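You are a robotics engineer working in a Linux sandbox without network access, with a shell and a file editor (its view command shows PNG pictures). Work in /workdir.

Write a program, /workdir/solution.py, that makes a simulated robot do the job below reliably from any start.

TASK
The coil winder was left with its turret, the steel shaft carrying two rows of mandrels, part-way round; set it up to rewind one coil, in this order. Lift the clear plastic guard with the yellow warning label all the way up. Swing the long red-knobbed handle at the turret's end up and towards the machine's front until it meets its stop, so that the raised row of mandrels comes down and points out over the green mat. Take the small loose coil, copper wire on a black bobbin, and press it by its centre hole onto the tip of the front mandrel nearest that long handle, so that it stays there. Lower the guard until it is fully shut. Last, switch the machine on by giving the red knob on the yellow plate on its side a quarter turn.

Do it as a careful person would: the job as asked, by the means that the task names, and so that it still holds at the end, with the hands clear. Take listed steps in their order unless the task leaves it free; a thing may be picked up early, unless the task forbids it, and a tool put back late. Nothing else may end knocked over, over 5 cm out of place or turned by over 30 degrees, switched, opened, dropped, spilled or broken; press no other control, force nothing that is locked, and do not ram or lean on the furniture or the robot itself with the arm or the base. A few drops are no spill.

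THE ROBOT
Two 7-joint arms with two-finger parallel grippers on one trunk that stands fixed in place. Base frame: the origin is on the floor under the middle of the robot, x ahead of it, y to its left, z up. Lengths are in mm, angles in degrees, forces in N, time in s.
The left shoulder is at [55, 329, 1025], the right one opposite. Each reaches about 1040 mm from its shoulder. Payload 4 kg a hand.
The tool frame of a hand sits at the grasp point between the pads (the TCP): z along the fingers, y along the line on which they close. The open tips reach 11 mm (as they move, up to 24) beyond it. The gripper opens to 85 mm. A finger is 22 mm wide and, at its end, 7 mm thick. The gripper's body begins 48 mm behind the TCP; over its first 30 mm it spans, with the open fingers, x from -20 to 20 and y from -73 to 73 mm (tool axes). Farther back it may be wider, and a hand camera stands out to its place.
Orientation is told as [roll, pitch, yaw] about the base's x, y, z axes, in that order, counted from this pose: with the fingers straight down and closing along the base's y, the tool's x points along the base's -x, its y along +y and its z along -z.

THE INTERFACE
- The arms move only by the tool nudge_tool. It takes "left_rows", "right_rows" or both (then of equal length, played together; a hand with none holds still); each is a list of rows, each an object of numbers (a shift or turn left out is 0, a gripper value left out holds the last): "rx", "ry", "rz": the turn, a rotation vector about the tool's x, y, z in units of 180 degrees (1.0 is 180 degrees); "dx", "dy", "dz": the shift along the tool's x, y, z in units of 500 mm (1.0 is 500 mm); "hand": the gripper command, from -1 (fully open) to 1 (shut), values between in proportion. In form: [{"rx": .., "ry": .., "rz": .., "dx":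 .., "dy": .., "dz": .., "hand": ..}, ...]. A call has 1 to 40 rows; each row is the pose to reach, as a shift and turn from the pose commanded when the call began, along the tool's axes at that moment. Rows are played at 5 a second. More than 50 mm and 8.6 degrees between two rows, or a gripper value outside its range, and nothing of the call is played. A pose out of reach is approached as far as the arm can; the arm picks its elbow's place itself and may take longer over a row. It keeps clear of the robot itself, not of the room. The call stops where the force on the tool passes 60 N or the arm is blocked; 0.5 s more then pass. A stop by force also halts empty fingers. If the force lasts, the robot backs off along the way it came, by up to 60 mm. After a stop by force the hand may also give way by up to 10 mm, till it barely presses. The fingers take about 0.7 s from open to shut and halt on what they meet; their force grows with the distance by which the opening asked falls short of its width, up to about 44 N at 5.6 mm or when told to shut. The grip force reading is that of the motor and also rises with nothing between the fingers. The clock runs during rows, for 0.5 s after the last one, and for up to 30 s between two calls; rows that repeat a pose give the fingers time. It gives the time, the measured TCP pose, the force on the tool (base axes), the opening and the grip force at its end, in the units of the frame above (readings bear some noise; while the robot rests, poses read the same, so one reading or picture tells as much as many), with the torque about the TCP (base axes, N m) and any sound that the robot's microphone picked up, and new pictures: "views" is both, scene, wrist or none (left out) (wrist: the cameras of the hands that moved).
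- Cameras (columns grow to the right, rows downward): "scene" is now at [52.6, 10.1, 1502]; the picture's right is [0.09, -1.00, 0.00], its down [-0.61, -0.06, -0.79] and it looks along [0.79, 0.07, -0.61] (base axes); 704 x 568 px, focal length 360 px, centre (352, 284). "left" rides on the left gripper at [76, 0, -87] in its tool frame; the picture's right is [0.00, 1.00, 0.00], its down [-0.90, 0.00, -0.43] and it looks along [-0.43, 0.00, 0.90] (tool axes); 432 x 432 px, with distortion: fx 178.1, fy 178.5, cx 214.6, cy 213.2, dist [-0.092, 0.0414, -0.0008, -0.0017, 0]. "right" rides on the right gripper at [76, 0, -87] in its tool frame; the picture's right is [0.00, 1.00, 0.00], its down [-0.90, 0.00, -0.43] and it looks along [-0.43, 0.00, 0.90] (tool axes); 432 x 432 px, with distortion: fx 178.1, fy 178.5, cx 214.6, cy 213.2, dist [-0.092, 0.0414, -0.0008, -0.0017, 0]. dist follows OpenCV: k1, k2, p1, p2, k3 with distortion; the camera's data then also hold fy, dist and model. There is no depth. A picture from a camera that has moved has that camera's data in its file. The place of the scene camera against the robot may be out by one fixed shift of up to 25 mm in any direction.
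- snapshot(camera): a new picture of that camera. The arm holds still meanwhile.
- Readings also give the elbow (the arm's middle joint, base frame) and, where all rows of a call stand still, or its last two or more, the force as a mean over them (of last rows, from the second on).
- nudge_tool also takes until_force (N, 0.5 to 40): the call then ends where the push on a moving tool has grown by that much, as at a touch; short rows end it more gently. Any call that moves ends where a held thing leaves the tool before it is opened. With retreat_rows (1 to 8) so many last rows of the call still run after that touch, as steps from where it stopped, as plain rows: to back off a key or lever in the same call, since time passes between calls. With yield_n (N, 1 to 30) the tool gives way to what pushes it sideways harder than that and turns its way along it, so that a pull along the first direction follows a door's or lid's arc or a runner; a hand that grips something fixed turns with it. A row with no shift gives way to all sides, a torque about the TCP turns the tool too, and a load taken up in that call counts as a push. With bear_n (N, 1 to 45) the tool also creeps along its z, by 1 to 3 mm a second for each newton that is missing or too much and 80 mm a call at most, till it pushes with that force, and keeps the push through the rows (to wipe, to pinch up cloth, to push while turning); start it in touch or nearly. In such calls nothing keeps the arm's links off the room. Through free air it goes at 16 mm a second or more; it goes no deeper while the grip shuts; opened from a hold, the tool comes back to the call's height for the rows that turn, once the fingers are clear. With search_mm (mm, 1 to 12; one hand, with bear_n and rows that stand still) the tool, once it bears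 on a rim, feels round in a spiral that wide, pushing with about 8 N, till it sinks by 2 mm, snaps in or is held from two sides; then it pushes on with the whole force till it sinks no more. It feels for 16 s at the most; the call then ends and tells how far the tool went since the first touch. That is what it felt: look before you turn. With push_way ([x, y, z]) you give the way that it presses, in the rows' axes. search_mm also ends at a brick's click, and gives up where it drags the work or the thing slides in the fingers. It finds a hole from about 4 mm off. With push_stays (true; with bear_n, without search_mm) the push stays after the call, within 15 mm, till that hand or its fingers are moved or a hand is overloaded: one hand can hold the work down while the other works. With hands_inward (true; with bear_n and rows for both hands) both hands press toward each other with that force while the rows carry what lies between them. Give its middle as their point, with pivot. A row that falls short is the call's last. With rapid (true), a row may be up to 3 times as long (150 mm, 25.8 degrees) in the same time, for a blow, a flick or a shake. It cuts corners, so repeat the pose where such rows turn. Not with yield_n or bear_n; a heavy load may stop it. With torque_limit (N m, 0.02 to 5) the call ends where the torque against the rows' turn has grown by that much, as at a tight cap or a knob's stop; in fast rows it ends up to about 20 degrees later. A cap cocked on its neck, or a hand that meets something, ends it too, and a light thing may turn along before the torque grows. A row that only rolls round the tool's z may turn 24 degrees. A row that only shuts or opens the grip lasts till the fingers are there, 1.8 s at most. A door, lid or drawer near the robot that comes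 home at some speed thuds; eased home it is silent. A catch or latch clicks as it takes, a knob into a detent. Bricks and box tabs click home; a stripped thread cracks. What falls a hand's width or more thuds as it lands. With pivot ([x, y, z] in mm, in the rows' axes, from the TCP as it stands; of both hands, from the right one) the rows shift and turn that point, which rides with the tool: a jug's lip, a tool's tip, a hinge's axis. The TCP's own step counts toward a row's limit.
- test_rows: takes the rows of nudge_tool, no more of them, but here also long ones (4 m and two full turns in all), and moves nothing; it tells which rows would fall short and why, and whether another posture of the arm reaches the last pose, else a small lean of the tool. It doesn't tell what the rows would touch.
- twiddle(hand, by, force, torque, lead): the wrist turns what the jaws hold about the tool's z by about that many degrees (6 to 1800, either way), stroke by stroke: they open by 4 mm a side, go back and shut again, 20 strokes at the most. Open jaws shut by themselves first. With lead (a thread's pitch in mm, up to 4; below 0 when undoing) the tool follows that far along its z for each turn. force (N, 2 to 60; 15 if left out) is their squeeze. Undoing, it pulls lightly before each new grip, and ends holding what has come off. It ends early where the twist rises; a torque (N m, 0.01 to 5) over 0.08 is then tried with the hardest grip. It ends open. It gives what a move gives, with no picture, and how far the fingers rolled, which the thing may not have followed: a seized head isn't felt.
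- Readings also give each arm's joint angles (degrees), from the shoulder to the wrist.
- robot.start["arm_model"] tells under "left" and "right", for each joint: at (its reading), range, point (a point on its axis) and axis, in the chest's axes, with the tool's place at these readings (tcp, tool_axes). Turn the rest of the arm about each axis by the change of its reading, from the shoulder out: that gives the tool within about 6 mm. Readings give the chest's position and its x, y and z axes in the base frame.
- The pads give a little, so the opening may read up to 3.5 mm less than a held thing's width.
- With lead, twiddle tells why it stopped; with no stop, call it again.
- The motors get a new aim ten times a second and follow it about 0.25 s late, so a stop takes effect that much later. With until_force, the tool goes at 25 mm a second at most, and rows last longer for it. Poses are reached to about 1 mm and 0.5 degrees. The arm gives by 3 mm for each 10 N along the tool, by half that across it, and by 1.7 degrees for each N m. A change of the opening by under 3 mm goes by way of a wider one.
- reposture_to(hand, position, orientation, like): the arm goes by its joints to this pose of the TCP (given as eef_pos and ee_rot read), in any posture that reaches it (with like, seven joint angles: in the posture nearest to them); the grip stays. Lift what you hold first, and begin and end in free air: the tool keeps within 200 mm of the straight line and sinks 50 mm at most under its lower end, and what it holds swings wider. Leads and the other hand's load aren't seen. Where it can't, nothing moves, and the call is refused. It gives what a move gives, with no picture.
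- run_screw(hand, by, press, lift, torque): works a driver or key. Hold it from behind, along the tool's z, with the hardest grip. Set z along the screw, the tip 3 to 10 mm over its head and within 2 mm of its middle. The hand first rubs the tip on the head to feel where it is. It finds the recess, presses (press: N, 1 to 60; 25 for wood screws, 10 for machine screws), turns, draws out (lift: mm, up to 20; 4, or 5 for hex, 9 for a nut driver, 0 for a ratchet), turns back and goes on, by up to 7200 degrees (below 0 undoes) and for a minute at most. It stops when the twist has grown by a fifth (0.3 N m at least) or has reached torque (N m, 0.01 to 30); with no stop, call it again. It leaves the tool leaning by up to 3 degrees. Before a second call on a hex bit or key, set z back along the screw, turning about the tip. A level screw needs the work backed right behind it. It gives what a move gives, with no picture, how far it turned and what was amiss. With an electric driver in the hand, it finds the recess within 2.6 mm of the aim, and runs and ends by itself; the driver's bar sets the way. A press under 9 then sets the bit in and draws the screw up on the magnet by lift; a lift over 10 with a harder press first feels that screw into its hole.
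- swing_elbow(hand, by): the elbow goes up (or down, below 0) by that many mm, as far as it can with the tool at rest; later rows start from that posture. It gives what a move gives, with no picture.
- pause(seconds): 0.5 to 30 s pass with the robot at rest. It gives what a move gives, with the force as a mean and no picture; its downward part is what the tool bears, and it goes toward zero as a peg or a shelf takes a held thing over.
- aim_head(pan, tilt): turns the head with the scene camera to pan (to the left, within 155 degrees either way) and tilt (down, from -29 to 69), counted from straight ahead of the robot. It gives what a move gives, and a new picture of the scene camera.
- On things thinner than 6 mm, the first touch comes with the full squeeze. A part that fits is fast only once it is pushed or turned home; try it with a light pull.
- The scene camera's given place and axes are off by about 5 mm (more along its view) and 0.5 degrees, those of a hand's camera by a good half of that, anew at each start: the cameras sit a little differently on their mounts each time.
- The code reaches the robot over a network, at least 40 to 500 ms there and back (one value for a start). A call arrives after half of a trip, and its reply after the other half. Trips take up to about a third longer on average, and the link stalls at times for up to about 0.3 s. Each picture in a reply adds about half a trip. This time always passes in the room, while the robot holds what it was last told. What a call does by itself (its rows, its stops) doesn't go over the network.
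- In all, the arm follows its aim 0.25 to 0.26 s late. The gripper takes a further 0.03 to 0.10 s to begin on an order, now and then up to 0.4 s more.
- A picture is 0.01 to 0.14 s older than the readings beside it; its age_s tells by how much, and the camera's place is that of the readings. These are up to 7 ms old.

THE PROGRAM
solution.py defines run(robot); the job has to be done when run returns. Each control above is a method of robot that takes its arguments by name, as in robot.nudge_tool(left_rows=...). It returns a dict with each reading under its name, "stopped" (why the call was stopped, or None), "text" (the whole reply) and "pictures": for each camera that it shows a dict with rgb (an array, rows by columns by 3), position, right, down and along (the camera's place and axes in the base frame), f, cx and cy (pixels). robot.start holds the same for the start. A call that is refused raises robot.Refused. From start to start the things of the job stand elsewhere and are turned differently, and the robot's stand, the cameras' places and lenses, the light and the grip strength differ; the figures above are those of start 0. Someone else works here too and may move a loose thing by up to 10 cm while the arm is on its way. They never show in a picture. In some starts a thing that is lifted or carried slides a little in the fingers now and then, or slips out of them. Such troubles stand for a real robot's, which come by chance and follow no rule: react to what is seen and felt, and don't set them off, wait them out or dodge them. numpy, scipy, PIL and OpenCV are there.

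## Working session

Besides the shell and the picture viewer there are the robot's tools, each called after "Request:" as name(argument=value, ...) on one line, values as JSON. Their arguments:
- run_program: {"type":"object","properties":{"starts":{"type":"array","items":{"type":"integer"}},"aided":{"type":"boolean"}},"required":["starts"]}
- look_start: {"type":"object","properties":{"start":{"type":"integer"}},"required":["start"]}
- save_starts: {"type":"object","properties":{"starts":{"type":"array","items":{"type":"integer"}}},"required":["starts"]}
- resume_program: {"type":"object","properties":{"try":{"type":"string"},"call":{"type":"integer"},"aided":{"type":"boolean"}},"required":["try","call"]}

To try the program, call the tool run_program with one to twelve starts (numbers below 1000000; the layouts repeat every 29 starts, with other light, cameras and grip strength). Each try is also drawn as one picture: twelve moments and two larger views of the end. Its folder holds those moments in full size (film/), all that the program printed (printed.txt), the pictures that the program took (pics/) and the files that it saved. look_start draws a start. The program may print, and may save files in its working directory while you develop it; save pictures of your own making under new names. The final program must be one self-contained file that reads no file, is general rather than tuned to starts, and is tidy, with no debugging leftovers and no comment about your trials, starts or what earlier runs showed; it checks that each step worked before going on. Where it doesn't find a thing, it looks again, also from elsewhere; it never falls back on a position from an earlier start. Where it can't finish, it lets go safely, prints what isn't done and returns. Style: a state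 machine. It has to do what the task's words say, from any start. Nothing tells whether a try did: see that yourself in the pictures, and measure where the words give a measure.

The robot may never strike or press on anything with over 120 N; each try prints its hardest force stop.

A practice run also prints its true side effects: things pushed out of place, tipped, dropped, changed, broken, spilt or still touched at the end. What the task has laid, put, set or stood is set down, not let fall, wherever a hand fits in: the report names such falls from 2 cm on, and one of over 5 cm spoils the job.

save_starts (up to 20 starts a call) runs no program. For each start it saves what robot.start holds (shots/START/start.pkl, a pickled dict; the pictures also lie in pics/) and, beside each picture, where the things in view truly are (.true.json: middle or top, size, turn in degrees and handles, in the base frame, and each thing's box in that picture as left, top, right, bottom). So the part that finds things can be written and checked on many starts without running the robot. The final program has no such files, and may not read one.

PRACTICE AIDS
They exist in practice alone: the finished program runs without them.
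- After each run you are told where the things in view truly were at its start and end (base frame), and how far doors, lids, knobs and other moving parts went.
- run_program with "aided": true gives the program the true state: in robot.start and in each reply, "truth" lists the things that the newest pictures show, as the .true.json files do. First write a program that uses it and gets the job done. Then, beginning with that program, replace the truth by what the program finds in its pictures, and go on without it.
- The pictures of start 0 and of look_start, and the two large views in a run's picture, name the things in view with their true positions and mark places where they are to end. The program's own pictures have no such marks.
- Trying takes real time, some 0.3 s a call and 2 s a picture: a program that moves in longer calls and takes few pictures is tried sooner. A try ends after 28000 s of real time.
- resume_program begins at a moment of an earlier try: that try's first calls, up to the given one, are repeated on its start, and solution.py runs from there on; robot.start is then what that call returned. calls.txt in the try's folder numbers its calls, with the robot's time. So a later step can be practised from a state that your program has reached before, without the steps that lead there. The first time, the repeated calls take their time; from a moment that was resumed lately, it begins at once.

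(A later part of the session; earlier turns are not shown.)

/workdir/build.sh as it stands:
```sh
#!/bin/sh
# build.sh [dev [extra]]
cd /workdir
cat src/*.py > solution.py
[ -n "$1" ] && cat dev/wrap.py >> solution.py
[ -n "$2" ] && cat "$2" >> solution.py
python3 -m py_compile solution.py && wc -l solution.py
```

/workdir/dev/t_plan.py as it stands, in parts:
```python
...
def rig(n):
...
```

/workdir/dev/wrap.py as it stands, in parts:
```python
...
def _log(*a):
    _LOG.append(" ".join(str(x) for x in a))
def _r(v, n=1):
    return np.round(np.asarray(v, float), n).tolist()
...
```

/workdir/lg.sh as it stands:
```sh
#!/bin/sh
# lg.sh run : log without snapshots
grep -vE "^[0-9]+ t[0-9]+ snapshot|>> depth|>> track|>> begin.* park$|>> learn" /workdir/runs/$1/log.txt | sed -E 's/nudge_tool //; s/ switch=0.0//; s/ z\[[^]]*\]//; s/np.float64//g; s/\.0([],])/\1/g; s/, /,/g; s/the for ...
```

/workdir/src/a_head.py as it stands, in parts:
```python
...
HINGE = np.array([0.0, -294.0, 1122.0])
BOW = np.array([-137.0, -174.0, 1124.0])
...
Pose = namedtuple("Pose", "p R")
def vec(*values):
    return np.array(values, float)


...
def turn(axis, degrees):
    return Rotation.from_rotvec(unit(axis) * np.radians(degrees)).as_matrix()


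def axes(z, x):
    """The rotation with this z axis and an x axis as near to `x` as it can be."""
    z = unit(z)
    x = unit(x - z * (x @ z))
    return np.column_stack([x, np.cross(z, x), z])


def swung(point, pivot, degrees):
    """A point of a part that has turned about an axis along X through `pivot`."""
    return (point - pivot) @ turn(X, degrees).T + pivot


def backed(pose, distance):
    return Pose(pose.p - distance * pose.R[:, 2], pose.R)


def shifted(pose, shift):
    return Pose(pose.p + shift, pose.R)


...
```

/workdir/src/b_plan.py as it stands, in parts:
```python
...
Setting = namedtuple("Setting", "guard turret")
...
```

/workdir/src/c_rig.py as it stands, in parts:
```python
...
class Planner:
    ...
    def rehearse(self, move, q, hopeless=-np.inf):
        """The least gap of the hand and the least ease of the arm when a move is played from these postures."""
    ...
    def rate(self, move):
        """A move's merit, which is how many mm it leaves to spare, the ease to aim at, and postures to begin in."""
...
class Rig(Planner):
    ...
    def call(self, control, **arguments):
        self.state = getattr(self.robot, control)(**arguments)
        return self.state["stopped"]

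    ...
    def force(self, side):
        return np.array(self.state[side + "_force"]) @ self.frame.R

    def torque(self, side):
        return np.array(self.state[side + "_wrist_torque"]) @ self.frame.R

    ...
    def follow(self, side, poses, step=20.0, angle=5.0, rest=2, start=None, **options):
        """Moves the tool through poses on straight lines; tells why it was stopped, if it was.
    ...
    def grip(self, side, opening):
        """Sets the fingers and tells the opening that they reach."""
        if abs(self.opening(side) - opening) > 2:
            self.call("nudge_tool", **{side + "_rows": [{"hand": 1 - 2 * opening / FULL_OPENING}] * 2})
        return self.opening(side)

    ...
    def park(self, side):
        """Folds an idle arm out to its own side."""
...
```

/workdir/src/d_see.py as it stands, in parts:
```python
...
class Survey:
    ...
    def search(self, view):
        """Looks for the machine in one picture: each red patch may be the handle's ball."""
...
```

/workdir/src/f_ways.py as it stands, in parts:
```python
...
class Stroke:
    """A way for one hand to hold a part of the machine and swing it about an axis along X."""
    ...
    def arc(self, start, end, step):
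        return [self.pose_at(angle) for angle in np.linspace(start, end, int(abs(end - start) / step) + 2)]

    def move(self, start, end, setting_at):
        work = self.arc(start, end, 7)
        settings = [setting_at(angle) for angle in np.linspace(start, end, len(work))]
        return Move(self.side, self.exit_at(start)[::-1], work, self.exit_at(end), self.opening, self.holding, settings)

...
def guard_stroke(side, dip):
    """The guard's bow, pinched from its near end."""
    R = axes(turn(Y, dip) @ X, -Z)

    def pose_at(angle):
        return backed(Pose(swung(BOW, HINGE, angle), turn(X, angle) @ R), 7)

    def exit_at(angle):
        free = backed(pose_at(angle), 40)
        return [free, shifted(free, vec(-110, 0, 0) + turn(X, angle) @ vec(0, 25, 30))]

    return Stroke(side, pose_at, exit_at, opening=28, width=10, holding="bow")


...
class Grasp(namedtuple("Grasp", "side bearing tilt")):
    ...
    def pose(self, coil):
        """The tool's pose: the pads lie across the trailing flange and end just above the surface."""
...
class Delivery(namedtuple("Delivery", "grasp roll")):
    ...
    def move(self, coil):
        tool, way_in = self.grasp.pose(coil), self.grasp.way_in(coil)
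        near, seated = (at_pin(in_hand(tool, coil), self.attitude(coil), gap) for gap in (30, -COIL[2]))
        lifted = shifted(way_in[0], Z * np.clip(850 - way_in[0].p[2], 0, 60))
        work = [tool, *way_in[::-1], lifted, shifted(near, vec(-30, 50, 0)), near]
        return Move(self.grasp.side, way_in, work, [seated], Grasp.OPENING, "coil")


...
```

```bash
cd /workdir; grep -n -i -E "gripper_force|grip force" runs/018_start11/texts.txt | sed -n 1,30p | cut -c1-200; sed -n '/^--- 21 /,/^--- 22 /p' runs/018_start11/texts.txt | cut -c1-300; grep -E "guard=" runs/013_start11/log.txt | sed -n 1,25p | cut -c1-220
```

```text
14:left_gripper_force: 0.0
22:right_gripper_force: 0.0
36:left_gripper_force: 0.1
44:right_gripper_force: 0.1
58:left_gripper_force: 0.0
66:right_gripper_force: 0.1
80:left_gripper_force: 0.0
88:right_gripper_force: 0.0
102:left_gripper_force: 0.1
110:right_gripper_force: 0.0
124:left_gripper_force: 0.0
132:right_gripper_force: 0.2
148:left_gripper_force: 0.0
156:right_gripper_force: 0.1
170:left_gripper_force: 0.1
178:right_gripper_force: 0.0
192:left_gripper_force: 0.0
200:right_gripper_force: 0.1
215:left_gripper_force: 0.0
224:right_gripper_force: 0.1
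238:left_gripper_force: 0.0
246:right_gripper_force: 0.0
260:left_gripper_force: 0.1
268:right_gripper_force: 0.0
282:left_gripper_force: 0.1
290:right_gripper_force: 0.0
307:left_gripper_force: 0.0
316:right_gripper_force: 0.0
331:left_gripper_force: 0.1
340:right_gripper_force: 21.9
--- 21 nudge_tool {'right_rows': [{'dx': -0.010698257409794118, 'dy': -0.0037428158239325034, 'dz': -0.010607825396261816, 'rx': -0.009988583737179117, 'ry': 0.00048555521821530475, 'rz': 0.01631163232314398}, {'dx': -
time: 66.4
left_eef_pos: [93.7, 745.7, 1175.0]
left_ee_rot: [0.2, -30.9, 84.8]
left_force: [0.8, -0.5, 1.3]
left_wrist_torque: [-0.02, 0.03, 0.0]
left_width: 85.0
left_gripper_force: 0.1
left_joint angles: [3.9, -26.8, 54.7, 99.3, -140.1, -71.2, -36.7]
left_elbow: [-123.7, 350.9, 1402.1]
right_eef_pos: [811.8, -138.4, 1222.9]
right_ee_rot: [58.1, -36.3, -43.7]
right_force: [1.0, -1.4, -0.8]
right_wrist_torque: [0.06, -0.1, 0.1]
right_width: 0.0
right_gripper_force: 17.2
right_joint angles: [-15.3, 33.2, -42.8, 69.6, 17.6, 20.4, 135.6]
right_elbow: [276.8, -394.8, 1378.1]
right joints allow a turn about the tool's z of: [360.0, -70.0]
chest position: [0.2, -0.1, 1024.8]
chest axes: [[1.0, -0.0001, -0.0002], [0.0001, 1.0, 0.0], [0.0002, 0.0, 1.0]]
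head pan, tilt: [2.4, 31.5]
stopped in row 14 (right hand): the held thing left the tool; the commanded pose is now the measured one
--- 22 nudge_tool {'right_rows': [{'hand': 0.3411764705882353}, {'hand': 0.3411764705882353}]}
22 t54 nudge_tool right rows2 p[-783.2, -693.9, 1194.2] z[0.0, -0.0, -1.0] F[-0.1, -0.3, 0.6] T[-0.01, -0.03, 0.03] w28.0  guard=-0.0 handle=80.0 coil=[-278.9, 326.1, 719.0],140.0,0 switch=0.0
28 t71 nudge_tool right rows18 p[-143.9, -173.3, 1128.3] z[0.79, 0.0, -0.62] F[1.0, -0.1, -0.5] T[-0.01, 0.02, -0.01] w28.0  guard=-0.0 handle=80.0 coil=[-278.9, 326.1, 719.0],140.0,0 switch=0.0
29 t72 nudge_tool right rows2 p[-143.6, -172.7, 1128.5] z[0.79, 0.0, -0.62] F[1.5, 1.1, -0.4] T[0.13, 0.01, 0.13] w9.9  guard=-0.0 handle=80.0 coil=[-278.9, 326.1, 719.0],140.0,0 switch=0.0
30 t76 nudge_tool right rows36 p[-142.2, -215.6, 1211.0] z[0.8, 0.41, -0.44] F[0.0, -0.9, 0.3] T[0.05, 0.02, 0.04] w0.0  STOP stopped in row 13 (right hand): the held thing left the tool; the commanded pose is now the me
31 t82 nudge_tool right rows25 p[-142.3, -328.3, 1237.1] z[0.79, 0.6, 0.14] F[1.0, -0.5, -0.9] T[-0.01, -0.0, -0.04] w0.0  guard=5.6 handle=80.0 coil=[-278.9, 326.1, 719.0],140.0,0 switch=0.0
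32 t84 nudge_tool right rows2 p[-142.4, -328.2, 1237.2] z[0.79, 0.6, 0.14] F[0.6, 1.4, 0.3] T[-0.03, 0.01, -0.03] w27.7  guard=5.6 handle=80.0 coil=[-278.9, 326.1, 719.0],140.0,0 switch=0.0
33 t88 nudge_tool right rows16 p[-284.4, -388.1, 1248.0] z[0.79, 0.6, 0.15] F[-0.1, 0.1, -0.5] T[0.02, -0.01, 0.0] w27.7  guard=5.6 handle=80.0 coil=[-278.9, 326.1, 719.0],140.0,0 switch=0.0
53 t145 nudge_tool right rows18 p[-143.7, -174.3, 1135.1] z[0.79, 0.04, -0.61] F[1.0, 0.3, -0.3] T[0.0, -0.02, 0.0] w27.7  guard=5.6 handle=80.0 coil=[-279.1, 326.2, 719.0],140.0,0 switch=0.0
54 t147 nudge_tool right rows2 p[-143.8, -173.0, 1134.8] z[0.79, 0.03, -0.61] F[1.1, 2.8, 0.1] T[0.08, 0.14, -0.12] w9.4  guard=5.4 handle=80.0 coil=[-279.1, 326.2, 719.0],140.0,0 switch=0.0
55 t155 nudge_tool right rows35 p[-142.9, -315.2, 1238.5] z[0.77, 0.62, 0.14] F[6.2, 15.0, 1.2] T[0.0, -0.07, 0.09] w10.0  guard=93.7 handle=80.0 coil=[-279.1, 326.2, 719.0],140.0,0 switch=0.0
56 t158 nudge_tool right rows9 p[-143.4, -328.7, 1236.3] z[0.79, 0.6, 0.15] F[7.1, 16.7, 1.5] T[-0.09, -0.06, 0.16] w10.0  guard=100.0 handle=80.0 coil=[-279.1, 326.2, 719.0],140.0,0 switch=0.0
57 t160 nudge_tool right rows2 p[-143.2, -328.4, 1236.3] z[0.79, 0.6, 0.15] F[0.5, 0.1, 1.1] T[0.01, -0.02, -0.02] w27.8  guard=100.0 handle=80.0 coil=[-279.1, 326.2, 719.0],140.0,0 switch=0.0
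58 t164 nudge_tool right rows16 p[-286.4, -401.2, 1248.1] z[0.8, 0.58, 0.15] F[0.7, -0.9, 0.1] T[-0.0, 0.02, -0.02] w27.8  guard=100.0 handle=80.0 coil=[-279.1, 326.2, 719.0],140.0,0 switch=0.0
71 t193 nudge_tool left rows2 p[-924.1, 543.7, 1194.7] z[0.0, 0.0, -1.0] F[-0.6, 0.3, -0.1] T[-0.03, -0.01, -0.03] w58.6  guard=100.0 handle=80.0 coil=[-278.9, 326.0, 719.0],140.0,0 switch=0.0
77 t210 nudge_tool left rows10 p[-445.3, -88.7, 979.5] z[0.69, -0.21, -0.69] F[0.5, 0.4, -0.2] T[0.04, 0.0, 0.01] w58.6  guard=100.0 handle=80.0 coil=[-278.8, 325.9, 719.0],140.0,0 switch=0.0
78 t212 nudge_tool left rows2 p[-445.9, -88.6, 978.7] z[0.69, -0.21, -0.7] F[-4.4, 0.5, -0.3] T[-0.06, -0.26, -0.08] w34.6  guard=100.0 handle=80.1 coil=[-278.8, 325.9, 719.0],140.0,0 switch=0.0
79 t219 nudge_tool left rows32 p[-446.0, -4.4, 1066.0] z[0.69, -0.21, -0.69] F[-6.0, -3.9, -2.5] T[-0.19, -0.13, 0.09] w34.9  | heard: click guard=100.0 handle=-0.0 coil=[-278.8, 325.9, 719.0],140.0,0 switch=0.0
80 t222 nudge_tool left rows2 p[-446.0, -4.4, 1066.0] z[0.69, -0.22, -0.69] F[0.4, 0.1, -0.2] T[0.02, 0.02, -0.04] w58.1  guard=100.0 handle=0.0 coil=[-278.8, 325.9, 719.0],140.0,0 switch=0.0
81 t224 nudge_tool left rows8 p[-491.2, 12.7, 1112.9] z[0.69, -0.2, -0.7] F[-0.4, 0.7, 1.4] T[0.04, -0.01, -0.01] w58.1  guard=100.0 handle=0.0 coil=[-278.8, 325.9, 719.0],140.0,0 switch=0.0
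102 t282 nudge_tool left rows2 p[-324.8, 321.8, 785.8] z[0.57, -0.0, -0.82] F[0.2, 0.2, -0.1] T[0.02, -0.01, 0.0] w44.1  guard=100.0 handle=0.0 coil=[-278.8, 325.9, 719.0],140.0,0 switch=0.0
105 t288 nudge_tool left rows9 p[-284.1, 329.3, 746.5] z[0.54, -0.46, -0.71] F[1.2, 0.9, 0.4] T[-0.0, 0.01, -0.04] w44.5  guard=100.0 handle=0.0 coil=[-278.8, 325.9, 719.0],140.0,0 switch=0.0
107 t290 nudge_tool left rows2 p[-284.0, 329.3, 747.9] z[0.53, -0.46, -0.71] F[0.2, -0.6, 0.1] T[0.0, -0.02, 0.01] w44.5  guard=100.0 handle=0.0 coil=[-278.8, 325.9, 719.0],140.0,0 switch=0.0
108 t293 nudge_tool left rows6 p[-282.9, 328.6, 735.1] z[0.53, -0.47, -0.71] F[-0.0, 0.2, 0.7] T[-0.01, -0.03, -0.02] w44.1  guard=100.0 handle=0.0 coil=[-278.8, 325.9, 719.0],140.0,0 switch=0.0
109 t295 nudge_tool left rows2 p[-283.0, 328.6, 735.1] z[0.53, -0.46, -0.71] F[-0.3, -0.2, 0.9] T[0.03, 0.03, 0.03] w23.3  guard=100.0 handle=0.0 coil=[-279.8, 324.9, 720.0],139.0,0 switch=0.0
110 t296 nudge_tool left rows2 p[-283.7, 329.5, 747.1] z[0.53, -0.47, -0.7] F[-0.2, 0.2, -0.1] T[-0.02, 0.03, 0.0] w23.3  guard=100.0 handle=0.0 coil=[-279.8, 325.9, 732.0],139.0,1 switch=0.0
```

```bash
cd /workdir; python3 - <<'E'
import re,glob
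for f in sorted(glob.glob('runs/01[678]_*/texts.txt')):
    t=open(f).read().split('--- ')
    out=[]
    for b in t:
        if "'hand': 1.0" in b.split('\n')[0]:
            side='right' if 'right_rows' in b.split('\n')[0] else 'left'
            g=re.search(side+r'_gripper_force: ([-\d.]+)',b); w=re.search(side+r'_width: ([-\d.]+)',b)
            out.append(f"{side[0]} {w.group(1)}/{g.group(1)}")
    print(f.split('/')[1], out)
E
sed -n '/^--- 39 /,/^--- 41 /p' runs/018_start11/texts.txt | grep -E "right_(width|gripper)"; sed -n '/^--- 20 /,/^--- 22 /p' runs/018_start2/texts.txt | grep -E "right_(width|gripper)"; cat runs/018_start11/calls.txt | sed -n 18,24p | cut -c1-200
```

```text
016_start0 ['r 9.9/43.9', 'l 34.3/44.0', 'l 25.8/44.1', 'r 9.7/43.6', 'l 8.9/44.1']
016_start13 ['r 10.1/29.6', 'l 34.2/29.7', 'l 25.9/29.8', 'r 10.0/29.4', 'r 31.8/29.5']
017_start1 ['r 10.1/43.5', 'l 34.6/43.6', 'l 25.8/43.7', 'r 10.0/43.7', 'l 8.8/44.0']
017_start10 ['r 9.8/23.3', 'l 34.4/23.7', 'l 28.5/23.5', 'l 25.8/23.5', 'r 10.1/24.3', 'r 32.1/23.9']
017_start14 ['r 10.3/32.3', 'l 34.2/31.8', 'l 27.6/31.8', 'l 25.3/31.8', 'r 9.9/31.0', 'l 8.9/32.1']
017_start5 ['r 9.9/28.7', 'l 34.3/29.4', 'l 26.9/28.9', 'l 23.6/29.0', 'r 9.9/28.9', 'l 8.5/28.6']
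018_start11 ['r 10.0/21.9', 'r 9.2/22.2', 'l 34.3/21.6', 'l 23.7/21.7', 'r 10.0/21.6', 'l 8.5/21.6']
018_start2 ['r 10.1/40.7', 'l 34.2/40.1', 'l 25.5/40.6', 'r 9.9/40.2', 'l 8.8/40.9']
018_start3 ['r 10.2/33.9', 'l 34.3/33.6', 'l 23.5/34.1', 'r 10.0/33.6', 'l 8.9/34.1']
018_start4 ['r 10.0/37.1', 'l 34.3/37.1', 'l 25.9/36.5', 'r 10.0/37.1', 'l 8.6/36.8']
018_start6 ['r 9.8/24.4', 'l 34.1/25.0', 'l 23.9/24.8', 'r 10.0/24.7', 'l 8.8/24.6']
018_start7 ['r 9.9/43.7', 'l 34.1/43.1', 'l 23.5/43.3', 'r 9.9/43.6', 'l 8.6/43.4']
018_start8 ['r 9.7/26.4', 'l 34.4/26.8', 'l 25.7/26.4', 'r 10.0/26.3', 'l 9.0/26.4']
018_start9 ['r 9.9/39.8', 'l 34.3/39.2', 'l 25.9/40.0', 'r 10.1/39.8', 'l 8.7/39.7']
right_width: 10.0
right_gripper_force: 22.2
right_width: 10.0
right_gripper_force: 21.9
right_width: 10.1
right_gripper_force: 41.4
right_width: 10.1
right_gripper_force: 41.0
18 55.8 s snapshot
19 61.0 s nudge_tool
20 62.8 s nudge_tool
21 66.4 s nudge_tool
22 68.2 s nudge_tool
23 72.2 s nudge_tool
24 72.6 s snapshot
```

```bash
cd /workdir; cat dev/mod.py dev/t_tur.py; sed -n 1,80p dev/t_plan.py; ls dev; for r in 017_start10 018_start6 018_start8; do ./lg.sh $r 150 | grep -E "^[0-9]+ t[0-9]+ right" | sed -E 's/ coil=.*//; s/ handle=[-0-9.]*//' | sed -n 2,5p; done
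```

```text
import glob,pickle,json,time,os
for _f in sorted(glob.glob('/workdir/src/*.py')):
    if os.environ.get('SKIP','#') in _f: continue
    exec(compile(open(_f).read(),_f,'exec'))
np.set_printoptions(precision=1,suppress=True,linewidth=200)
def tr(n):
    t={x['name']:x for x in json.load(open(f'/workdir/shots/{n%29}/pics/000_scene.true.json'))['things']}
    g=t['turret handle']; a=unit(g['axis']); F=Pose(np.array(g['pivot'])*[1,1,0],np.column_stack([a,np.cross(Z,a),Z]))
    c=t['loosely wound reject coil']; yaw=np.degrees(np.arctan2(a[1],a[0]))
    return F,yaw,(np.array(c['centre'])-F.p)@F.R,c['yaw']-yaw
def st(n): return pickle.load(open(f'/workdir/shots/{n}/start.pkl','rb'))
def overlay(view,setting,s=3,found=None):
    im=cv2.resize(view.rgb[...,::-1].astype(np.uint8),None,fx=s,fy=s,interpolation=cv2.INTER_CUBIC)
    P=lambda u:tuple(np.round((np.clip(u,-999,1999)+.5)*s-.5).astype(int).tolist())
    for name,(c,solid) in landmarks(setting).items():
        p,o=view.outline(solid)
        for u in view.project(p): cv2.circle(im,P(u),1,(255,0,255),-1)
    for v,name,p,o,pl in found or []:
        if v is view:
            for u in pl: cv2.circle(im,P(u),1,(255,255,0),-1)
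    return im
exec(open('/workdir/dev/t_plan.py').read().split("if __name__")[0])
G=[]
for n in (0,1,2,11,5,15,10,13):
    g=rig(n); g.park('right'); g.park('left'); g.setting=Setting(100,80); G.append(g)
for cx in map(float,sys.argv[1:]):
 for cz in (0.13,-0.4):
  for p in ((1,-0.3,-1),(1,-0.8,-1),(1,0,-0.6),(1,-0.6,-0.3)):
    print(cx,cz,p,[[round(g.rate(turret_stroke('left',f*vec(cx,1,cz),vec(*p)).move(80,0,lambda x:g.setting._replace(turret=x)))[0]) for f in (-1,1)] for g in G],flush=True)
exec(open('/workdir/dev/mod.py').read())
import sys
class Fake:
    Refused=KeyError
    def __init__(s,n):
        s.start=st(n); s.state=dict(s.start); s.ch={k:Chain(s.start,k) for k in SIDES}; s.rows=0; s.calls=0; s.least=np.array([999.,999.]); s.rig=None
        for k in SIDES: s.set(k,np.array(s.state[k+'_joint angles'],float))
    def set(s,side,q):
        t=s.ch[side].forward(q)[0]; s.state=dict(s.state); s.state[side+'_joint angles']=q; s.state[side+'_eef_pos']=t.p
        s.state[side+'_ee_rot']=Rotation.from_matrix(t.R@FINGERS_DOWN).as_euler('xyz',degrees=True); s.state['stopped']=None
    def nudge_tool(s,**k):
        side='left' if 'left_rows' in k else 'right'; rows=k[side+'_rows']; c=s.ch[side]; q=np.array(s.state[side+'_joint angles'])[None]; t0=c.forward(q[0])[0]; last=t0; Q=[]
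        s.calls+=1; assert len(rows)<=40
        for r in rows:
            if 'hand' in r: s.state=dict(s.state); s.state[side+'_width']=(1-r['hand'])*42.5; continue
            s.rows+=1
            p=Pose(t0.p+t0.R@vec(r['dx'],r['dy'],r['dz'])*500,t0.R@Rotation.from_rotvec(vec(r['rx'],r['ry'],r['rz'])*np.pi).as_matrix())
            assert len(between(last,p,50,8.6))==1
            for w in between(last,p,10,2): q=c.inverse(q,w,2)[0]; Q.append(q[0])
            last=p
        if Q: s.least=np.minimum(s.least,np.array(s.rig.gaps(side,np.array(Q),s.rig.setting,s.state[side+'_width'])).min(1))
        s.set(side,q[0]); return s.state
def rig(n):
    r=Fake(n); g=r.rig=Rig(r); g.frame=tr(n)[0]; g.setting=Setting(0,80); g.gen=0; g.routes=0
    lack=g.lack; route=g.route
    def l(m,w,p,L):
        g.gen+=len(L)>1; return lack(m,w,p,L)
    def ro(*a):
        g.routes+=1; return route(*a)
    g.lack=l; g.route=ro
    return g
def timed(g,f):
    r=g.robot; r.rows=r.calls=g.gen=g.routes=0; r.least=np.array([999.,999.]); t=time.time(); o=f()
    return o,f'[rows {r.rows} routes {g.routes} gen {g.gen} least {r.least.round()} {time.time()-t:.0f}s]'
def play(g,mv):
    q=g.joints(mv.side)[None]; gap,ease=g.rehearse(mv,q); q0=q[0]
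    for p,s in g.stages(mv): q=g.chains[mv.side].inverse(q,g.to_base(p),3)[0]
    g.robot.set(mv.side,q[0]); g.state=g.robot.state; g.setting=s; g.parked.discard(mv.side)
    return f'gap {gap[0]:.0f} ease {ease[0]:.0f} q {q0.round()} park '+timed(g,lambda:g.park(mv.side))[1]
def part(g,name,S,a,b):
    sa=lambda x:g.setting._replace(**{name:x}) if name!='switch' else g.setting
    try:
        w,txt=timed(g,lambda:g.begin(S,lambda w:w.move(a,b,sa),ROOM[name])); mv=w.move(a,b,sa)
        print(name,w.side,S.index(w),txt,play(g,mv),flush=True)
    except Trouble as e: print(name,'!!!',e,flush=True); g.setting=sa(b)
if __name__=='__main__':
  for n in (map(int,sys.argv[1:]) if sys.argv[1:] else [0,1,2,11,5,15,10,13]):
    g=rig(n); print('--',n,timed(g,lambda:g.park('right'))[1],timed(g,lambda:g.park('left'))[1],g.joints('left').round(),g.joints('right').round())
    for a in (('guard',guard_strokes(),0,100),('turret',turret_strokes(),80,0),('guard',guard_strokes(),100,0),('switch',switch_strokes(),0,90)): part(g,*a)
base.py
calib.py
dbg.py
e1.py
e2.py
e3.py
e4.py
e5.py
e6.py
e7.py
geo.py
geo2.py
geo3.py
kin.py
mod.py
ov.py
p1.py
p2.py
p3.py
plan0.py
pp.py
src_v1
t_coil.py
t_dim.py
t_fit.py
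t_loc.py
t_null.py
t_plan.py
t_reg.py
t_rep.py
t_rep2.py
t_rep3.py
t_rep4.py
t_spot.py
t_spot2.py
t_tur.py
util.py
v_round.py
wrap.py
x_round.py
18 t50 right rows18 p[-141.2,-172.8,1128.3] F[-0.4,-0.1,0.1] T[0.02,0.02,0.02] w27.5  guard=-0.0
19 t51 right rows2 p[-141.2,-175.7,1128.4] F[-1.4,-3.6,0.1] T[-0.05,0.08,-0.15] w9.8  guard=-0.0
20 t60 right rows40 p[-141.4,-305,1240.7] F[5.4,15.3,6] T[0.01,-0.24,0.05] w9.8  guard=90.4
21 t61 right rows4 p[-141.5,-307.4,1240.6] F[5,14.4,5.8] T[0.02,-0.47,0.1] w9.8  guard=91.6
20 t60 right rows18 p[-143.7,-172.8,1128.3] F[-0.2,0.2,0] T[-0,-0.01,-0.02] w27.9  guard=-0.0
21 t61 right rows2 p[-143.7,-172.7,1128.5] F[-0.7,-1.4,-0.7] T[-0.03,-0.03,0.11] w9.8  guard=-0.0
22 t70 right rows40 p[-143.5,-302.9,1239.9] F[6.6,16.6,-2] T[-0.03,-0.03,0.21] w9.8  guard=87.7
23 t71 right rows4 p[-143.6,-306.1,1239.6] F[8,16.2,-0.8] T[0.02,-0,0.15] w9.8  guard=89.2
18 t54 right rows18 p[-143,-173.8,1126.1] F[-1.3,0.1,0] T[0.02,-0.02,0.01] w28.3  guard=-0.0
19 t56 right rows2 p[-143.1,-174.8,1126.5] F[-0.9,-1.8,-0.1] T[0.01,-0.11,-0.25] w9.7  guard=-0.0
20 t65 right rows40 p[-143.2,-300.3,1240.9] F[3.1,15.3,-7.4] T[-0.16,-0.55,0.07] w9.7  guard=89.1
21 t67 right rows4 p[-143.4,-303.4,1240.9] F[1.5,14.2,-6] T[-0.19,-0.47,0.21] w9.7  guard=90.6
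```

```bash
cd /workdir; cat > dev/t_gua.py <<'E'
exec(open('/workdir/dev/t_plan.py').read().split("if __name__")[0])
def guard_stroke(side, dip, lean, back=7):
    R = turn(X, -lean) @ axes(turn(Y, dip) @ X, -Z)
    def pose_at(angle):
        return backed(Pose(swung(BOW, HINGE, angle), turn(X, angle) @ R), back)
    def exit_at(angle):
        free = backed(pose_at(angle), 40)
        return [free, shifted(free, vec(-110, 0, 0) + turn(X, angle) @ vec(0, 25, 30))]
    return Stroke(side, pose_at, exit_at, opening=28, width=10, holding="bow")
G=[]
for n in (0,1,2,11,5,15,10,13):
    g=rig(n); g.park('right'); g.park('left'); g.setting=Setting(0,80); G.append(g)
print(guard_stroke('right',38,20).pose_at(0).R)
for lean in map(float,sys.argv[1:]):
 for dip in (34,38,42,48):
    out=[]
    for g in G:
        mv=guard_stroke('right',dip,lean).move(0,100,lambda x:g.setting._replace(guard=x))
        m,w,q=g.rate(mv)
        gap,ease=g.rehearse(mv,q) if len(q) else ([0],[0])
        out.append(f"{np.max(gap):.0f}/{np.max(ease):.0f}")
    print(lean,dip,out,flush=True)
E
export OMP_NUM_THREADS=1; (python3 dev/t_gua.py 0 20 > v/a.txt &  python3 dev/t_gua.py 12 30 > v/b.txt; wait); cat v/a.txt v/b.txt
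```

```text
[[-0.6  0.   0.8]
 [-0.3  0.9 -0.2]
 [-0.7 -0.3 -0.6]]
0.0 34 ['4/82', '4/89', '4/77', '4/83', '4/72', '4/81', '4/59', '4/69']
0.0 38 ['7/66', '7/74', '7/61', '7/60', '7/70', '7/75', '7/56', '7/68']
0.0 42 ['-2/59', '-2/69', '-2/43', '-2/61', '-2/43', '-2/77', '-2/54', '-2/60']
0.0 48 ['-18/54', '-18/57', '-18/29', '-18/51', '-18/49', '-18/68', '-18/48', '-18/53']
20.0 34 ['-7/88', '-7/89', '-7/86', '-7/88', '-7/84', '-7/85', '-7/53', '-7/56']
20.0 38 ['-13/87', '-13/89', '-13/79', '-13/83', '-13/67', '-13/88', '-13/63', '-13/59']
20.0 42 ['-18/86', '-18/88', '-18/71', '-18/84', '-18/72', '-18/86', '-18/60', '-18/67']
20.0 48 ['-26/79', '-26/83', '-26/59', '-26/60', '-26/76', '-26/73', '-26/61', '-26/70']
[[-0.6  0.   0.8]
 [-0.3  0.9 -0.2]
 [-0.7 -0.3 -0.6]]
12.0 34 ['0/88', '0/89', '0/85', '0/87', '0/78', '0/82', '0/67', '0/70']
12.0 38 ['-5/85', '-5/88', '-5/60', '-5/72', '-5/58', '-5/88', '-5/54', '-5/71']
12.0 42 ['-11/73', '-11/84', '-11/56', '-11/76', '-11/54', '-11/87', '-11/73', '-11/75']
12.0 48 ['-26/70', '-26/79', '-26/52', '-26/67', '-26/71', '-26/80', '-26/66', '-26/69']
30.0 34 ['-19/88', '-19/89', '-19/86', '-19/88', '-19/83', '-19/85', '-19/56', '-19/51']
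30.0 38 ['-20/87', '-20/89', '-20/85', '-20/87', '-20/83', '-20/86', '-20/62', '-20/58']
30.0 42 ['-26/86', '-26/88', '-26/84', '-26/88', '-26/77', '-26/85', '-26/66', '-26/62']
30.0 48 ['-35/69', '-35/70', '-35/72', '-35/73', '-35/65', '0/0', '-35/58', '-35/61']
```

```bash
cd /workdir; python3 - <<'E'
s=open('dev/t_gua.py').read()
s=s.replace("R = turn(X, -lean) @ axes","R = axes").replace("turn(X, angle) @ R), back)","turn(X, angle - lean * (1 - angle / 100 * VAR)) @ R), back)").replace("G=[]","G=[]; VAR=float(os.environ['VAR'])").replace("(34,38,42,48)","(34,38)").replace("(0,1,2,11,5,15,10,13)","(0,2,11,5,10,13)")
open('dev/t_gua.py','w').write(s)
E
export OMP_NUM_THREADS=1; (VAR=1 python3 dev/t_gua.py 15 25 35 -15 -25 > v/a.txt &  VAR=0 python3 dev/t_gua.py -10 -20 -30 > v/b.txt; wait); cat v/a.txt v/b.txt
```

```text
[[-0.6  0.   0.8]
 [-0.3  0.9 -0.2]
 [-0.7 -0.3 -0.6]]
15.0 34 ['4/86', '4/81', '4/86', '4/74', '4/61', '4/66']
15.0 38 ['2/66', '2/65', '2/73', '2/70', '2/57', '2/60']
25.0 34 ['4/80', '4/77', '4/84', '4/70', '4/49', '4/56']
25.0 38 ['-1/66', '-1/64', '-1/74', '-1/70', '-1/54', '-1/61']
35.0 34 ['1/83', '1/78', '1/82', '1/78', '1/52', '1/55']
35.0 38 ['-3/66', '-3/63', '-3/72', '-3/71', '-3/57', '-3/58']
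-15.0 34 ['-0/63', '-0/73', '-0/85', '-0/70', '-0/65', '-0/71']
-15.0 38 ['3/66', '3/64', '3/59', '3/68', '3/61', '3/67']
-25.0 34 ['-9/63', '-9/63', '-9/70', '-9/63', '-9/62', '-9/74']
-25.0 38 ['-7/62', '-7/62', '-7/60', '-7/71', '-7/58', '-7/66']
[[-0.6  0.   0.8]
 [-0.3  0.9 -0.2]
 [-0.7 -0.3 -0.6]]
-10.0 34 ['4/68', '4/72', '4/74', '4/74', '4/45', '4/64']
-10.0 38 ['7/67', '7/68', '7/66', '7/66', '7/49', '7/61']
-20.0 34 ['-5/56', '-5/63', '-5/77', '-5/75', '-5/24', '-5/57']
-20.0 38 ['-2/57', '-2/67', '-2/65', '-2/68', '-2/30', '-2/56']
-30.0 34 ['-14/51', '-14/38', '-14/51', '-14/50', '-14/-154', '-14/43']
-30.0 38 ['-12/47', '-12/47', '-12/60', '-12/57', '-12/-28', '-12/49']
```

```bash
cd /workdir; cat > dev/x_force.py <<'E'
def _main(job, robot):
    rig = job.rig
    rig.frame = Pose(vec(901.5, 85.5, 0), turn(Z, 0.15))
    s = guard_stroke("right", 38); aim = 0
    for a in (3, 6, 9, 12, 16, 20, 30, 40, 50, 60, 70, 80):
        rig.follow("right", s.arc(aim, a, 3.7)[1:], rest=0, start=s.pose_at(aim)); aim = a
        f = rig.force("right"); _log("moving", a, _r(turn(X, -a) @ f))
        rig.call("nudge_tool", right_rows=[{}] * 3)
        f = rig.force("right"); _log("still", a, _r(turn(X, -a) @ f))
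E
./build.sh dev dev/x_force.py
```

```text
1639 solution.py
```

Request:
resume_program(try="018_start2", call=19, aided=true)

```text
start 2: the program ran to its end; ended at 83 s after 24 calls; force stops 0; side effects: winder guard is still touched; picture: runs/019_start2/film.png
truly, at the start (base frame, mm): clear winder guard middle [920.0, -91.0, 1077.0], turned to -0.0 degrees (shut 0.0, open 100.0); turret handle middle [908.0, 82.0, 972.0], turned to 80.0 degrees (shut 0.0, open 180.0); loosely wound reject coil middle [617.0, 316.0, 719.0], turned 43.0 degrees; sixth side A mandrel top [674.0, 135.0, 1083.0], turned -180.0 degrees; main switch middle [562.0, -225.0, 945.0], turned to 0.0 degrees (shut 0.0, open 90.0); sixth winding flyer middle [674.0, -94.0, 1007.0], turned to 0.0 degrees (shut 0.0, open 360.0)
truly, at the end (base frame, mm): clear winder guard middle [920.0, -109.0, 1199.0], turned to 58.4 degrees (shut 0.0, open 100.0); turret handle middle [908.0, 82.0, 972.0], turned to 80.0 degrees (shut 0.0, open 180.0); loosely wound reject coil middle [617.0, 316.0, 719.0], turned 43.0 degrees; sixth side A mandrel top [674.0, 135.0, 1083.0], turned -180.0 degrees; main switch middle [562.0, -225.0, 945.0], turned to 0.0 degrees (shut 0.0, open 90.0); fifth winding flyer middle [774.0, -94.0, 1007.0], turned to 0.0 degrees (shut 0.0, open 360.0); sixth winding flyer middle [674.0, -94.0, 1007.0], turned to 0.0 degrees (shut 0.0, open 360.0); fourth winding flyer middle [874.0, -94.0, 1007.0], turned to 0.0 degrees (shut 0.0, open 360.0); third winding flyer middle [974.0, -94.0, 1007.0], turned to 0.0 degrees (shut 0.0, open 360.0); second winding flyer middle [1074.0, -94.0, 1007.0], turned to 0.0 degrees (shut 0.0, open 360.0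); empty bobbin middle [690.0, -30.0, 832.0], turned -1.0 degrees; empty bobbin middle [727.0, -10.0, 831.0], turned 13.0 degrees; empty bobbin middle [828.0, -19.0, 831.0], turned -72.0 degrees; empty bobbin middle [810.0, -1.0, 832.0], turned -147.0 degrees; empty bobbin middle [769.0, -7.0, 827.0], turned 94.0 degrees; empty bobbin middle [865.0, -9.0, 834.0], turned -156.0 degrees
truly, parts that move: clear winder guard turns from 0 (shut) to 100 (open) degrees: -0 at the start, -0 to 58.4 on the way, 58.4 at the end; turret handle turns from 0 (shut) to 180 (open) degrees: 80 at the start, 80 to 80 on the way, 80 at the end; main switch turns from 0 (shut) to 90 (open) degrees: 0 at the start, 0 to 0 on the way, 0 at the end; sixth winding flyer turns from 0 (shut) to 360 (open) degrees: 0 at the start, 0 to 0 on the way, 0 at the end; fifth winding flyer turns from 0 (shut) to 360 (open) degrees: 0 at the start, 0 to 0 on the way, 0 at the end; fourth winding flyer turns from 0 (shut) to 360 (open) degrees: 0 at the start, 0 to 0 on the way, 0 at the end; third winding flyer turns from 0 (shut) to 360 (open) degrees: 0 at the start, 0 to 0 on the way, 0 at the end; second winding flyer turns from 0 (shut) to 360 (open) degrees: 0 at the start, 0 to 0 on the way, 0 at the end
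frame [0.0, 0.0, 0.0, 0.0] calls 24 cpu 1
```

```bash
cd /workdir; ./lg.sh 019_start2 150 | sed -E 's/ coil=.*//; s/ handle=[-0-9.]*//'
```

```text
1 t55 right rows1 p[-143,-175.4,1127.7] F[-1.7,-4.1,-5.7] T[-0.27,0.1,0.09] w9.7  guard=-0.0
moving 3 [-1.7,-4.4,-5.5]
2 t57 right rows3 p[-143,-175.4,1127.7] F[-1.2,-2.4,-5.6] T[-0.17,0.16,0.11] w9.7  guard=-0.0
still 3 [-1.2,-2.7,-5.5]
3 t58 right rows1 p[-142.8,-175.6,1127.8] F[-4.3,-2,-12.3] T[-0.21,0.24,0.25] w9.7  guard=0.0
moving 6 [-4.3,-3.3,-12]
4 t59 right rows3 p[-142.7,-175.7,1127.8] F[-4,-2.6,-11.2] T[-0.14,0.45,0.36] w9.7  guard=0.0
still 6 [-4,-3.7,-10.9]
5 t60 right rows1 p[-142.7,-176,1128.1] F[-1.9,-1.4,-19.4] T[-0.23,0.08,0.16] w9.7  guard=0.0
moving 9 [-1.9,-4.4,-18.9]
6 t61 right rows3 p[-142.7,-176,1128.3] F[-3.6,-1.5,-18.9] T[-0.17,0.33,0.3] w9.7  guard=0.1
still 9 [-3.6,-4.4,-18.4]
7 t62 right rows1 p[-143,-176.6,1128.6] F[-4.9,-1.9,-19.4] T[-0.19,0.15,0.22] w9.7  guard=0.1
moving 12 [-4.9,-5.9,-18.6]
8 t63 right rows3 p[-143,-176.6,1128.8] F[-5.7,-1.6,-20.5] T[-0.16,0,0.23] w9.7  guard=0.2
still 12 [-5.7,-5.8,-19.7]
9 t64 right rows2 p[-142.8,-177,1130.1] F[-6.3,-0.4,-22] T[-0.25,0.03,0.48] w9.7  guard=0.7
moving 16 [-6.3,-6.4,-21]
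10 t65 right rows3 p[-142.8,-177,1130.5] F[-8.7,-1.2,-20.8] T[-0.21,-0.04,0.65] w9.7  guard=0.8
still 16 [-8.7,-6.9,-19.7]
11 t67 right rows2 p[-142.4,-178.1,1134.8] F[-3.1,-1.2,-8.1] T[-0.12,-0.48,0.08] w10.1  STOP the arm was blocked (hand on something o guard=2.8 handle
moving 20 [-3.1,-3.9,-7.2]
12 t68 right rows3 p[-142.4,-178.1,1134.7] F[-2.4,-1.1,-2.4] T[-0.25,0.44,0.24] w10.1  guard=2.8
still 20 [-2.4,-1.8,-1.9]
13 t69 right rows3 p[-142.1,-179.4,1135.5] F[2.8,7.9,-20] T[-0.25,-0.06,0.46] w10.1  guard=3.0
moving 30 [2.8,-3.2,-21.3]
14 t70 right rows3 p[-142.1,-179.5,1135.7] F[4.4,8.5,-19.9] T[-0.21,-0.09,0.53] w10.7  guard=3.1
still 30 [4.4,-2.6,-21.5]
15 t72 right rows3 p[-142.4,-184.5,1158.3] F[5.2,17.5,-18.3] T[-0.08,-0.48,0.36] w10.5  guard=14.4
moving 40 [5.2,1.6,-25.3]
16 t73 right rows3 p[-142.4,-184.6,1158.5] F[4.4,16.8,-18.4] T[-0.09,-0.45,0.4] w10.5  guard=14.4
still 40 [4.4,1,-24.9]
17 t74 right rows3 p[-142.2,-193.5,1178.8] F[7.2,23.6,-11.5] T[-0.12,-0.36,0.58] w10.5  guard=25.2
moving 50 [7.2,6.3,-25.5]
18 t75 right rows3 p[-142.3,-193.6,1178.9] F[7.6,23.2,-12.6] T[-0.08,-0.47,0.33] w10.5  guard=25.3
still 50 [7.6,5.2,-25.9]
19 t76 right rows3 p[-142.5,-206,1197.1] F[8.2,27.7,-5.3] T[-0.01,-0.49,0.57] w10.5  guard=36.0
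moving 60 [8.2,9.2,-26.6]
20 t78 right rows3 p[-142.5,-206.1,1197.3] F[8.1,29,-6.1] T[-0.05,-0.61,0.31] w10.5  guard=36.1
still 60 [8.1,9.2,-28.1]
21 t79 right rows3 p[-142.4,-221.2,1212.2] F[7.3,31.9,2.8] T[0.01,-0.62,0.33] w10.5  guard=46.5
moving 70 [7.3,13.5,-29]
22 t80 right rows3 p[-142.4,-221.4,1212.4] F[8.1,31,1.7] T[-0.04,-0.51,0.39] w10.5  guard=46.5
still 70 [8.1,12.2,-28.5]
23 t81 right rows3 p[-142.4,-241.7,1225.9] F[6.8,32.3,14.6] T[0.09,-0.69,0.46] w10.5  guard=58.3
moving 80 [6.8,20,-29.3]
24 t82 right rows3 p[-142.4,-241.8,1225.9] F[5.7,32.2,14.8] T[0.08,-0.67,0.43] w10.5  guard=58.4
still 80 [5.7,20.2,-29.1]
```

```bash
cd /workdir; grep -E "^[0-9]+ t" runs/019_start2/log.txt | python3 -c "
import sys,re,numpy as np
for l in sys.stdin:
    z=eval(re.search(r' z(\[.*?\])',l).group(1)); p=eval(re.search(r' p(\[.*?\])',l).group(1)); g=re.search(r'guard=([-\d.]+)',l)
    print(l.split()[0],z,'orient %.1f'%np.degrees(np.arctan2(z[1],-z[2])),'pos %.1f r %.1f'%(np.degrees(np.arctan2(p[2]-1122,p[1]+294)),np.hypot(p[2]-1122,p[1]+294)),g and g.group(1))
"; grep -E "^(19|20|21|22|23|24|25|26|27) t" runs/018_start2/log.txt | python3 -c "
import sys,re,numpy as np
for l in sys.stdin:
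    z=eval(re.search(r' z(\[.*?\])',l).group(1)); p=eval(re.search(r' p(\[.*?\])',l).group(1)); g=re.search(r'guard=([-\d.]+)',l)
    print(l.split()[0],z,'orient %.1f'%np.degrees(np.arctan2(z[1],-z[2])),'pos %.1f r %.1f'%(np.degrees(np.arctan2(p[2]-1122,p[1]+294)),np.hypot(p[2]-1122,p[1]+294)),g and g.group(1))
"; sed -n '/^--- 10 /,/^--- 12 /p' runs/019_start2/texts.txt | grep -vE "^left|chest|head" | cut -c1-400
```

```text
1 [0.78, 0.03, -0.63] orient 2.7 pos 2.8 r 118.7 -0.0
2 [0.78, 0.03, -0.62] orient 2.8 pos 2.8 r 118.7 -0.0
3 [0.78, 0.06, -0.63] orient 5.4 pos 2.8 r 118.5 0.0
4 [0.78, 0.07, -0.63] orient 6.3 pos 2.8 r 118.4 0.0
5 [0.77, 0.1, -0.63] orient 9.0 pos 3.0 r 118.2 0.0
6 [0.77, 0.1, -0.63] orient 9.0 pos 3.1 r 118.2 0.1
7 [0.77, 0.13, -0.63] orient 11.7 pos 3.2 r 117.6 0.1
8 [0.77, 0.13, -0.63] orient 11.7 pos 3.3 r 117.6 0.2
9 [0.76, 0.18, -0.63] orient 15.9 pos 4.0 r 117.3 0.7
10 [0.76, 0.18, -0.63] orient 15.9 pos 4.2 r 117.3 0.8
11 [0.76, 0.23, -0.61] orient 20.7 pos 6.3 r 116.6 2.8
12 [0.76, 0.23, -0.61] orient 20.7 pos 6.3 r 116.6 2.8
13 [0.74, 0.34, -0.59] orient 30.0 pos 6.7 r 115.4 3.0
14 [0.74, 0.34, -0.59] orient 30.0 pos 6.8 r 115.3 3.1
15 [0.74, 0.44, -0.51] orient 40.8 pos 18.3 r 115.4 14.4
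16 [0.74, 0.44, -0.51] orient 40.8 pos 18.5 r 115.3 14.4
17 [0.74, 0.52, -0.43] orient 50.4 pos 29.5 r 115.4 25.2
18 [0.74, 0.52, -0.43] orient 50.4 pos 29.5 r 115.4 25.3
19 [0.74, 0.58, -0.33] orient 60.4 pos 40.5 r 115.7 36.0
20 [0.74, 0.58, -0.33] orient 60.4 pos 40.6 r 115.7 36.1
21 [0.74, 0.63, -0.23] orient 69.9 pos 51.1 r 115.9 46.5
22 [0.74, 0.63, -0.23] orient 69.9 pos 51.2 r 115.9 46.5
23 [0.74, 0.66, -0.11] orient 80.5 pos 63.3 r 116.3 58.3
24 [0.74, 0.66, -0.11] orient 80.5 pos 63.3 r 116.3 58.4
19 [0.79, 0.0, -0.62] orient 0.0 pos 2.6 r 118.8 -0.0
20 [0.77, 0.63, 0.1] orient 99.0 pos 93.2 r 118.9 88.4
21 [0.77, 0.63, 0.11] orient 99.9 pos 94.6 r 118.8 89.9
22 [0.77, 0.62, 0.14] orient 102.7 pos 97.8 r 119.0 93.1
23 [0.77, 0.61, 0.18] orient 106.4 pos 101.1 r 119.1 96.3
24 [0.77, 0.6, 0.21] orient 109.3 pos 104.4 r 119.3 99.5
25 [0.77, 0.59, 0.24] orient 112.1 pos 104.9 r 118.8 100.0
26 [0.77, 0.59, 0.24] orient 112.1 pos 104.9 r 118.9 100.0
27 [0.77, 0.59, 0.24] orient 112.1 pos 104.9 r 118.9 100.0
--- 10 nudge_tool {'right_rows': [{}, {}, {}]}
time: 65.1
right_eef_pos: [759.2, -91.9, 1130.5]
right_ee_rot: [22.8, -47.2, -16.4]
right_force: [-8.7, -1.2, -20.8]
right_mean force: [-6.69, 0.47, -21.6]
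right_wrist_torque: [-0.21, -0.04, 0.65]
right_width: 9.7
right_gripper_force: 40.2
right_joint angles: [7.9, 29.3, -22.4, 75.6, 37.6, 29.9, 126.1]
right_elbow: [260.7, -307.7, 1389.8]
right joints allow a turn about the tool's z of: [360.0, -60.0]
--- 11 nudge_tool {'right_rows': [{'dx': -0.006594225202269396, 'dy': -0.0005866073610188757, 'dz': -0.00515197336848136, 'rx': -0.006840683059174004, 'ry': -1.0234657119119717e-17, 'rz': 0.00875567504007471}, {'dx': -
time: 66.6
right_eef_pos: [759.6, -93.0, 1134.8]
right_ee_rot: [28.2, -45.8, -20.0]
right_force: [-3.1, -1.2, -8.1]
right_wrist_torque: [-0.12, -0.48, 0.08]
right_width: 10.1
right_gripper_force: 40.9
right_joint angles: [4.4, 29.1, -25.3, 76.4, 34.5, 27.5, 127.5]
right_elbow: [263.8, -321.2, 1394.7]
right joints allow a turn about the tool's z of: [360.0, -60.0]
stops so far: 1
stopped in row 2 (right hand): the arm was blocked (hand on something outside); the commanded pose is now the measured one
--- 12 nudge_tool {'right_rows': [{}, {}, {}]}
```

```bash
cd /workdir; cat > dev/x_slip.py <<'E'
def _main(job, robot):
    rig = job.rig
    rig.frame = Pose(vec(951, 84, 0), turn(Z, 0.1))
    base = guard_stroke("right", 38)
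    def trial(name, step, lag, lean, back=7, top=50):
        R0 = axes(turn(Y, 38) @ X, -Z)
        def at(a, o): return backed(Pose(swung(BOW, HINGE, a), turn(X, o - lean) @ R0), back)
        def truth():
            return [t for t in (robot.last["truth"]["things"] if isinstance(robot.last["truth"], dict) else robot.last["truth"]) if t["name"] == "clear winder guard"][0]["now"]
        rig.follow("right", [backed(at(0, 0), 40), at(0, 0)], step=12, rest=3)
        rig.grip("right", 0)
        path = [at(a, max(a - lag, 0)) for a in np.arange(step, top + 16.01, step)]
        st = rig.follow("right", path, rest=2, step=30, angle=8)
        robot.last = rig.state; g = truth()
        tool = rig.pose("right"); rel = (swung(BOW, HINGE, g) - tool.p) @ tool.R
        print(name, "stop", st and st[-60:], "guard", g, "bar in hand", _r(rel), "F", _r(turn(X, -g) @ rig.force("right")), "T", _r(rig.torque("right"), 2))
        if st or g < 30:
            rig.grip("right", 28)
            rig.follow("right", [backed(rig.pose("right"), 40), backed(at(g, g), 40), at(g, g)], step=12)
            rig.grip("right", 0)
            rig.follow("right", [at(a, a) for a in np.arange(g, -4, -2.)], rest=2)
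        else:
            rig.follow("right", [at(a, a) for a in np.arange(g, -4, -4.)], rest=2, start=path[-1])
        rig.follow("right", [rig.pose("right")], start=at(-3, -3))
        rig.grip("right", 28)
        rig.follow("right", [backed(at(0, 0), 40)], step=12)
        robot.last = rig.state; print("   back at", truth())
    for a in TRIALS: trial(*a)
TRIALS = [("slow", 1.5, 0, 0), ("comp", 3.7, 16, 0), ("compslow", 1.5, 16, 0), ("lean20", 3.7, 16, 20), ("deep", 3.7, 0, 0, 2), ("base", 3.7, 0, 0)]
E
./build.sh dev dev/x_slip.py
```

```text
1659 solution.py
```

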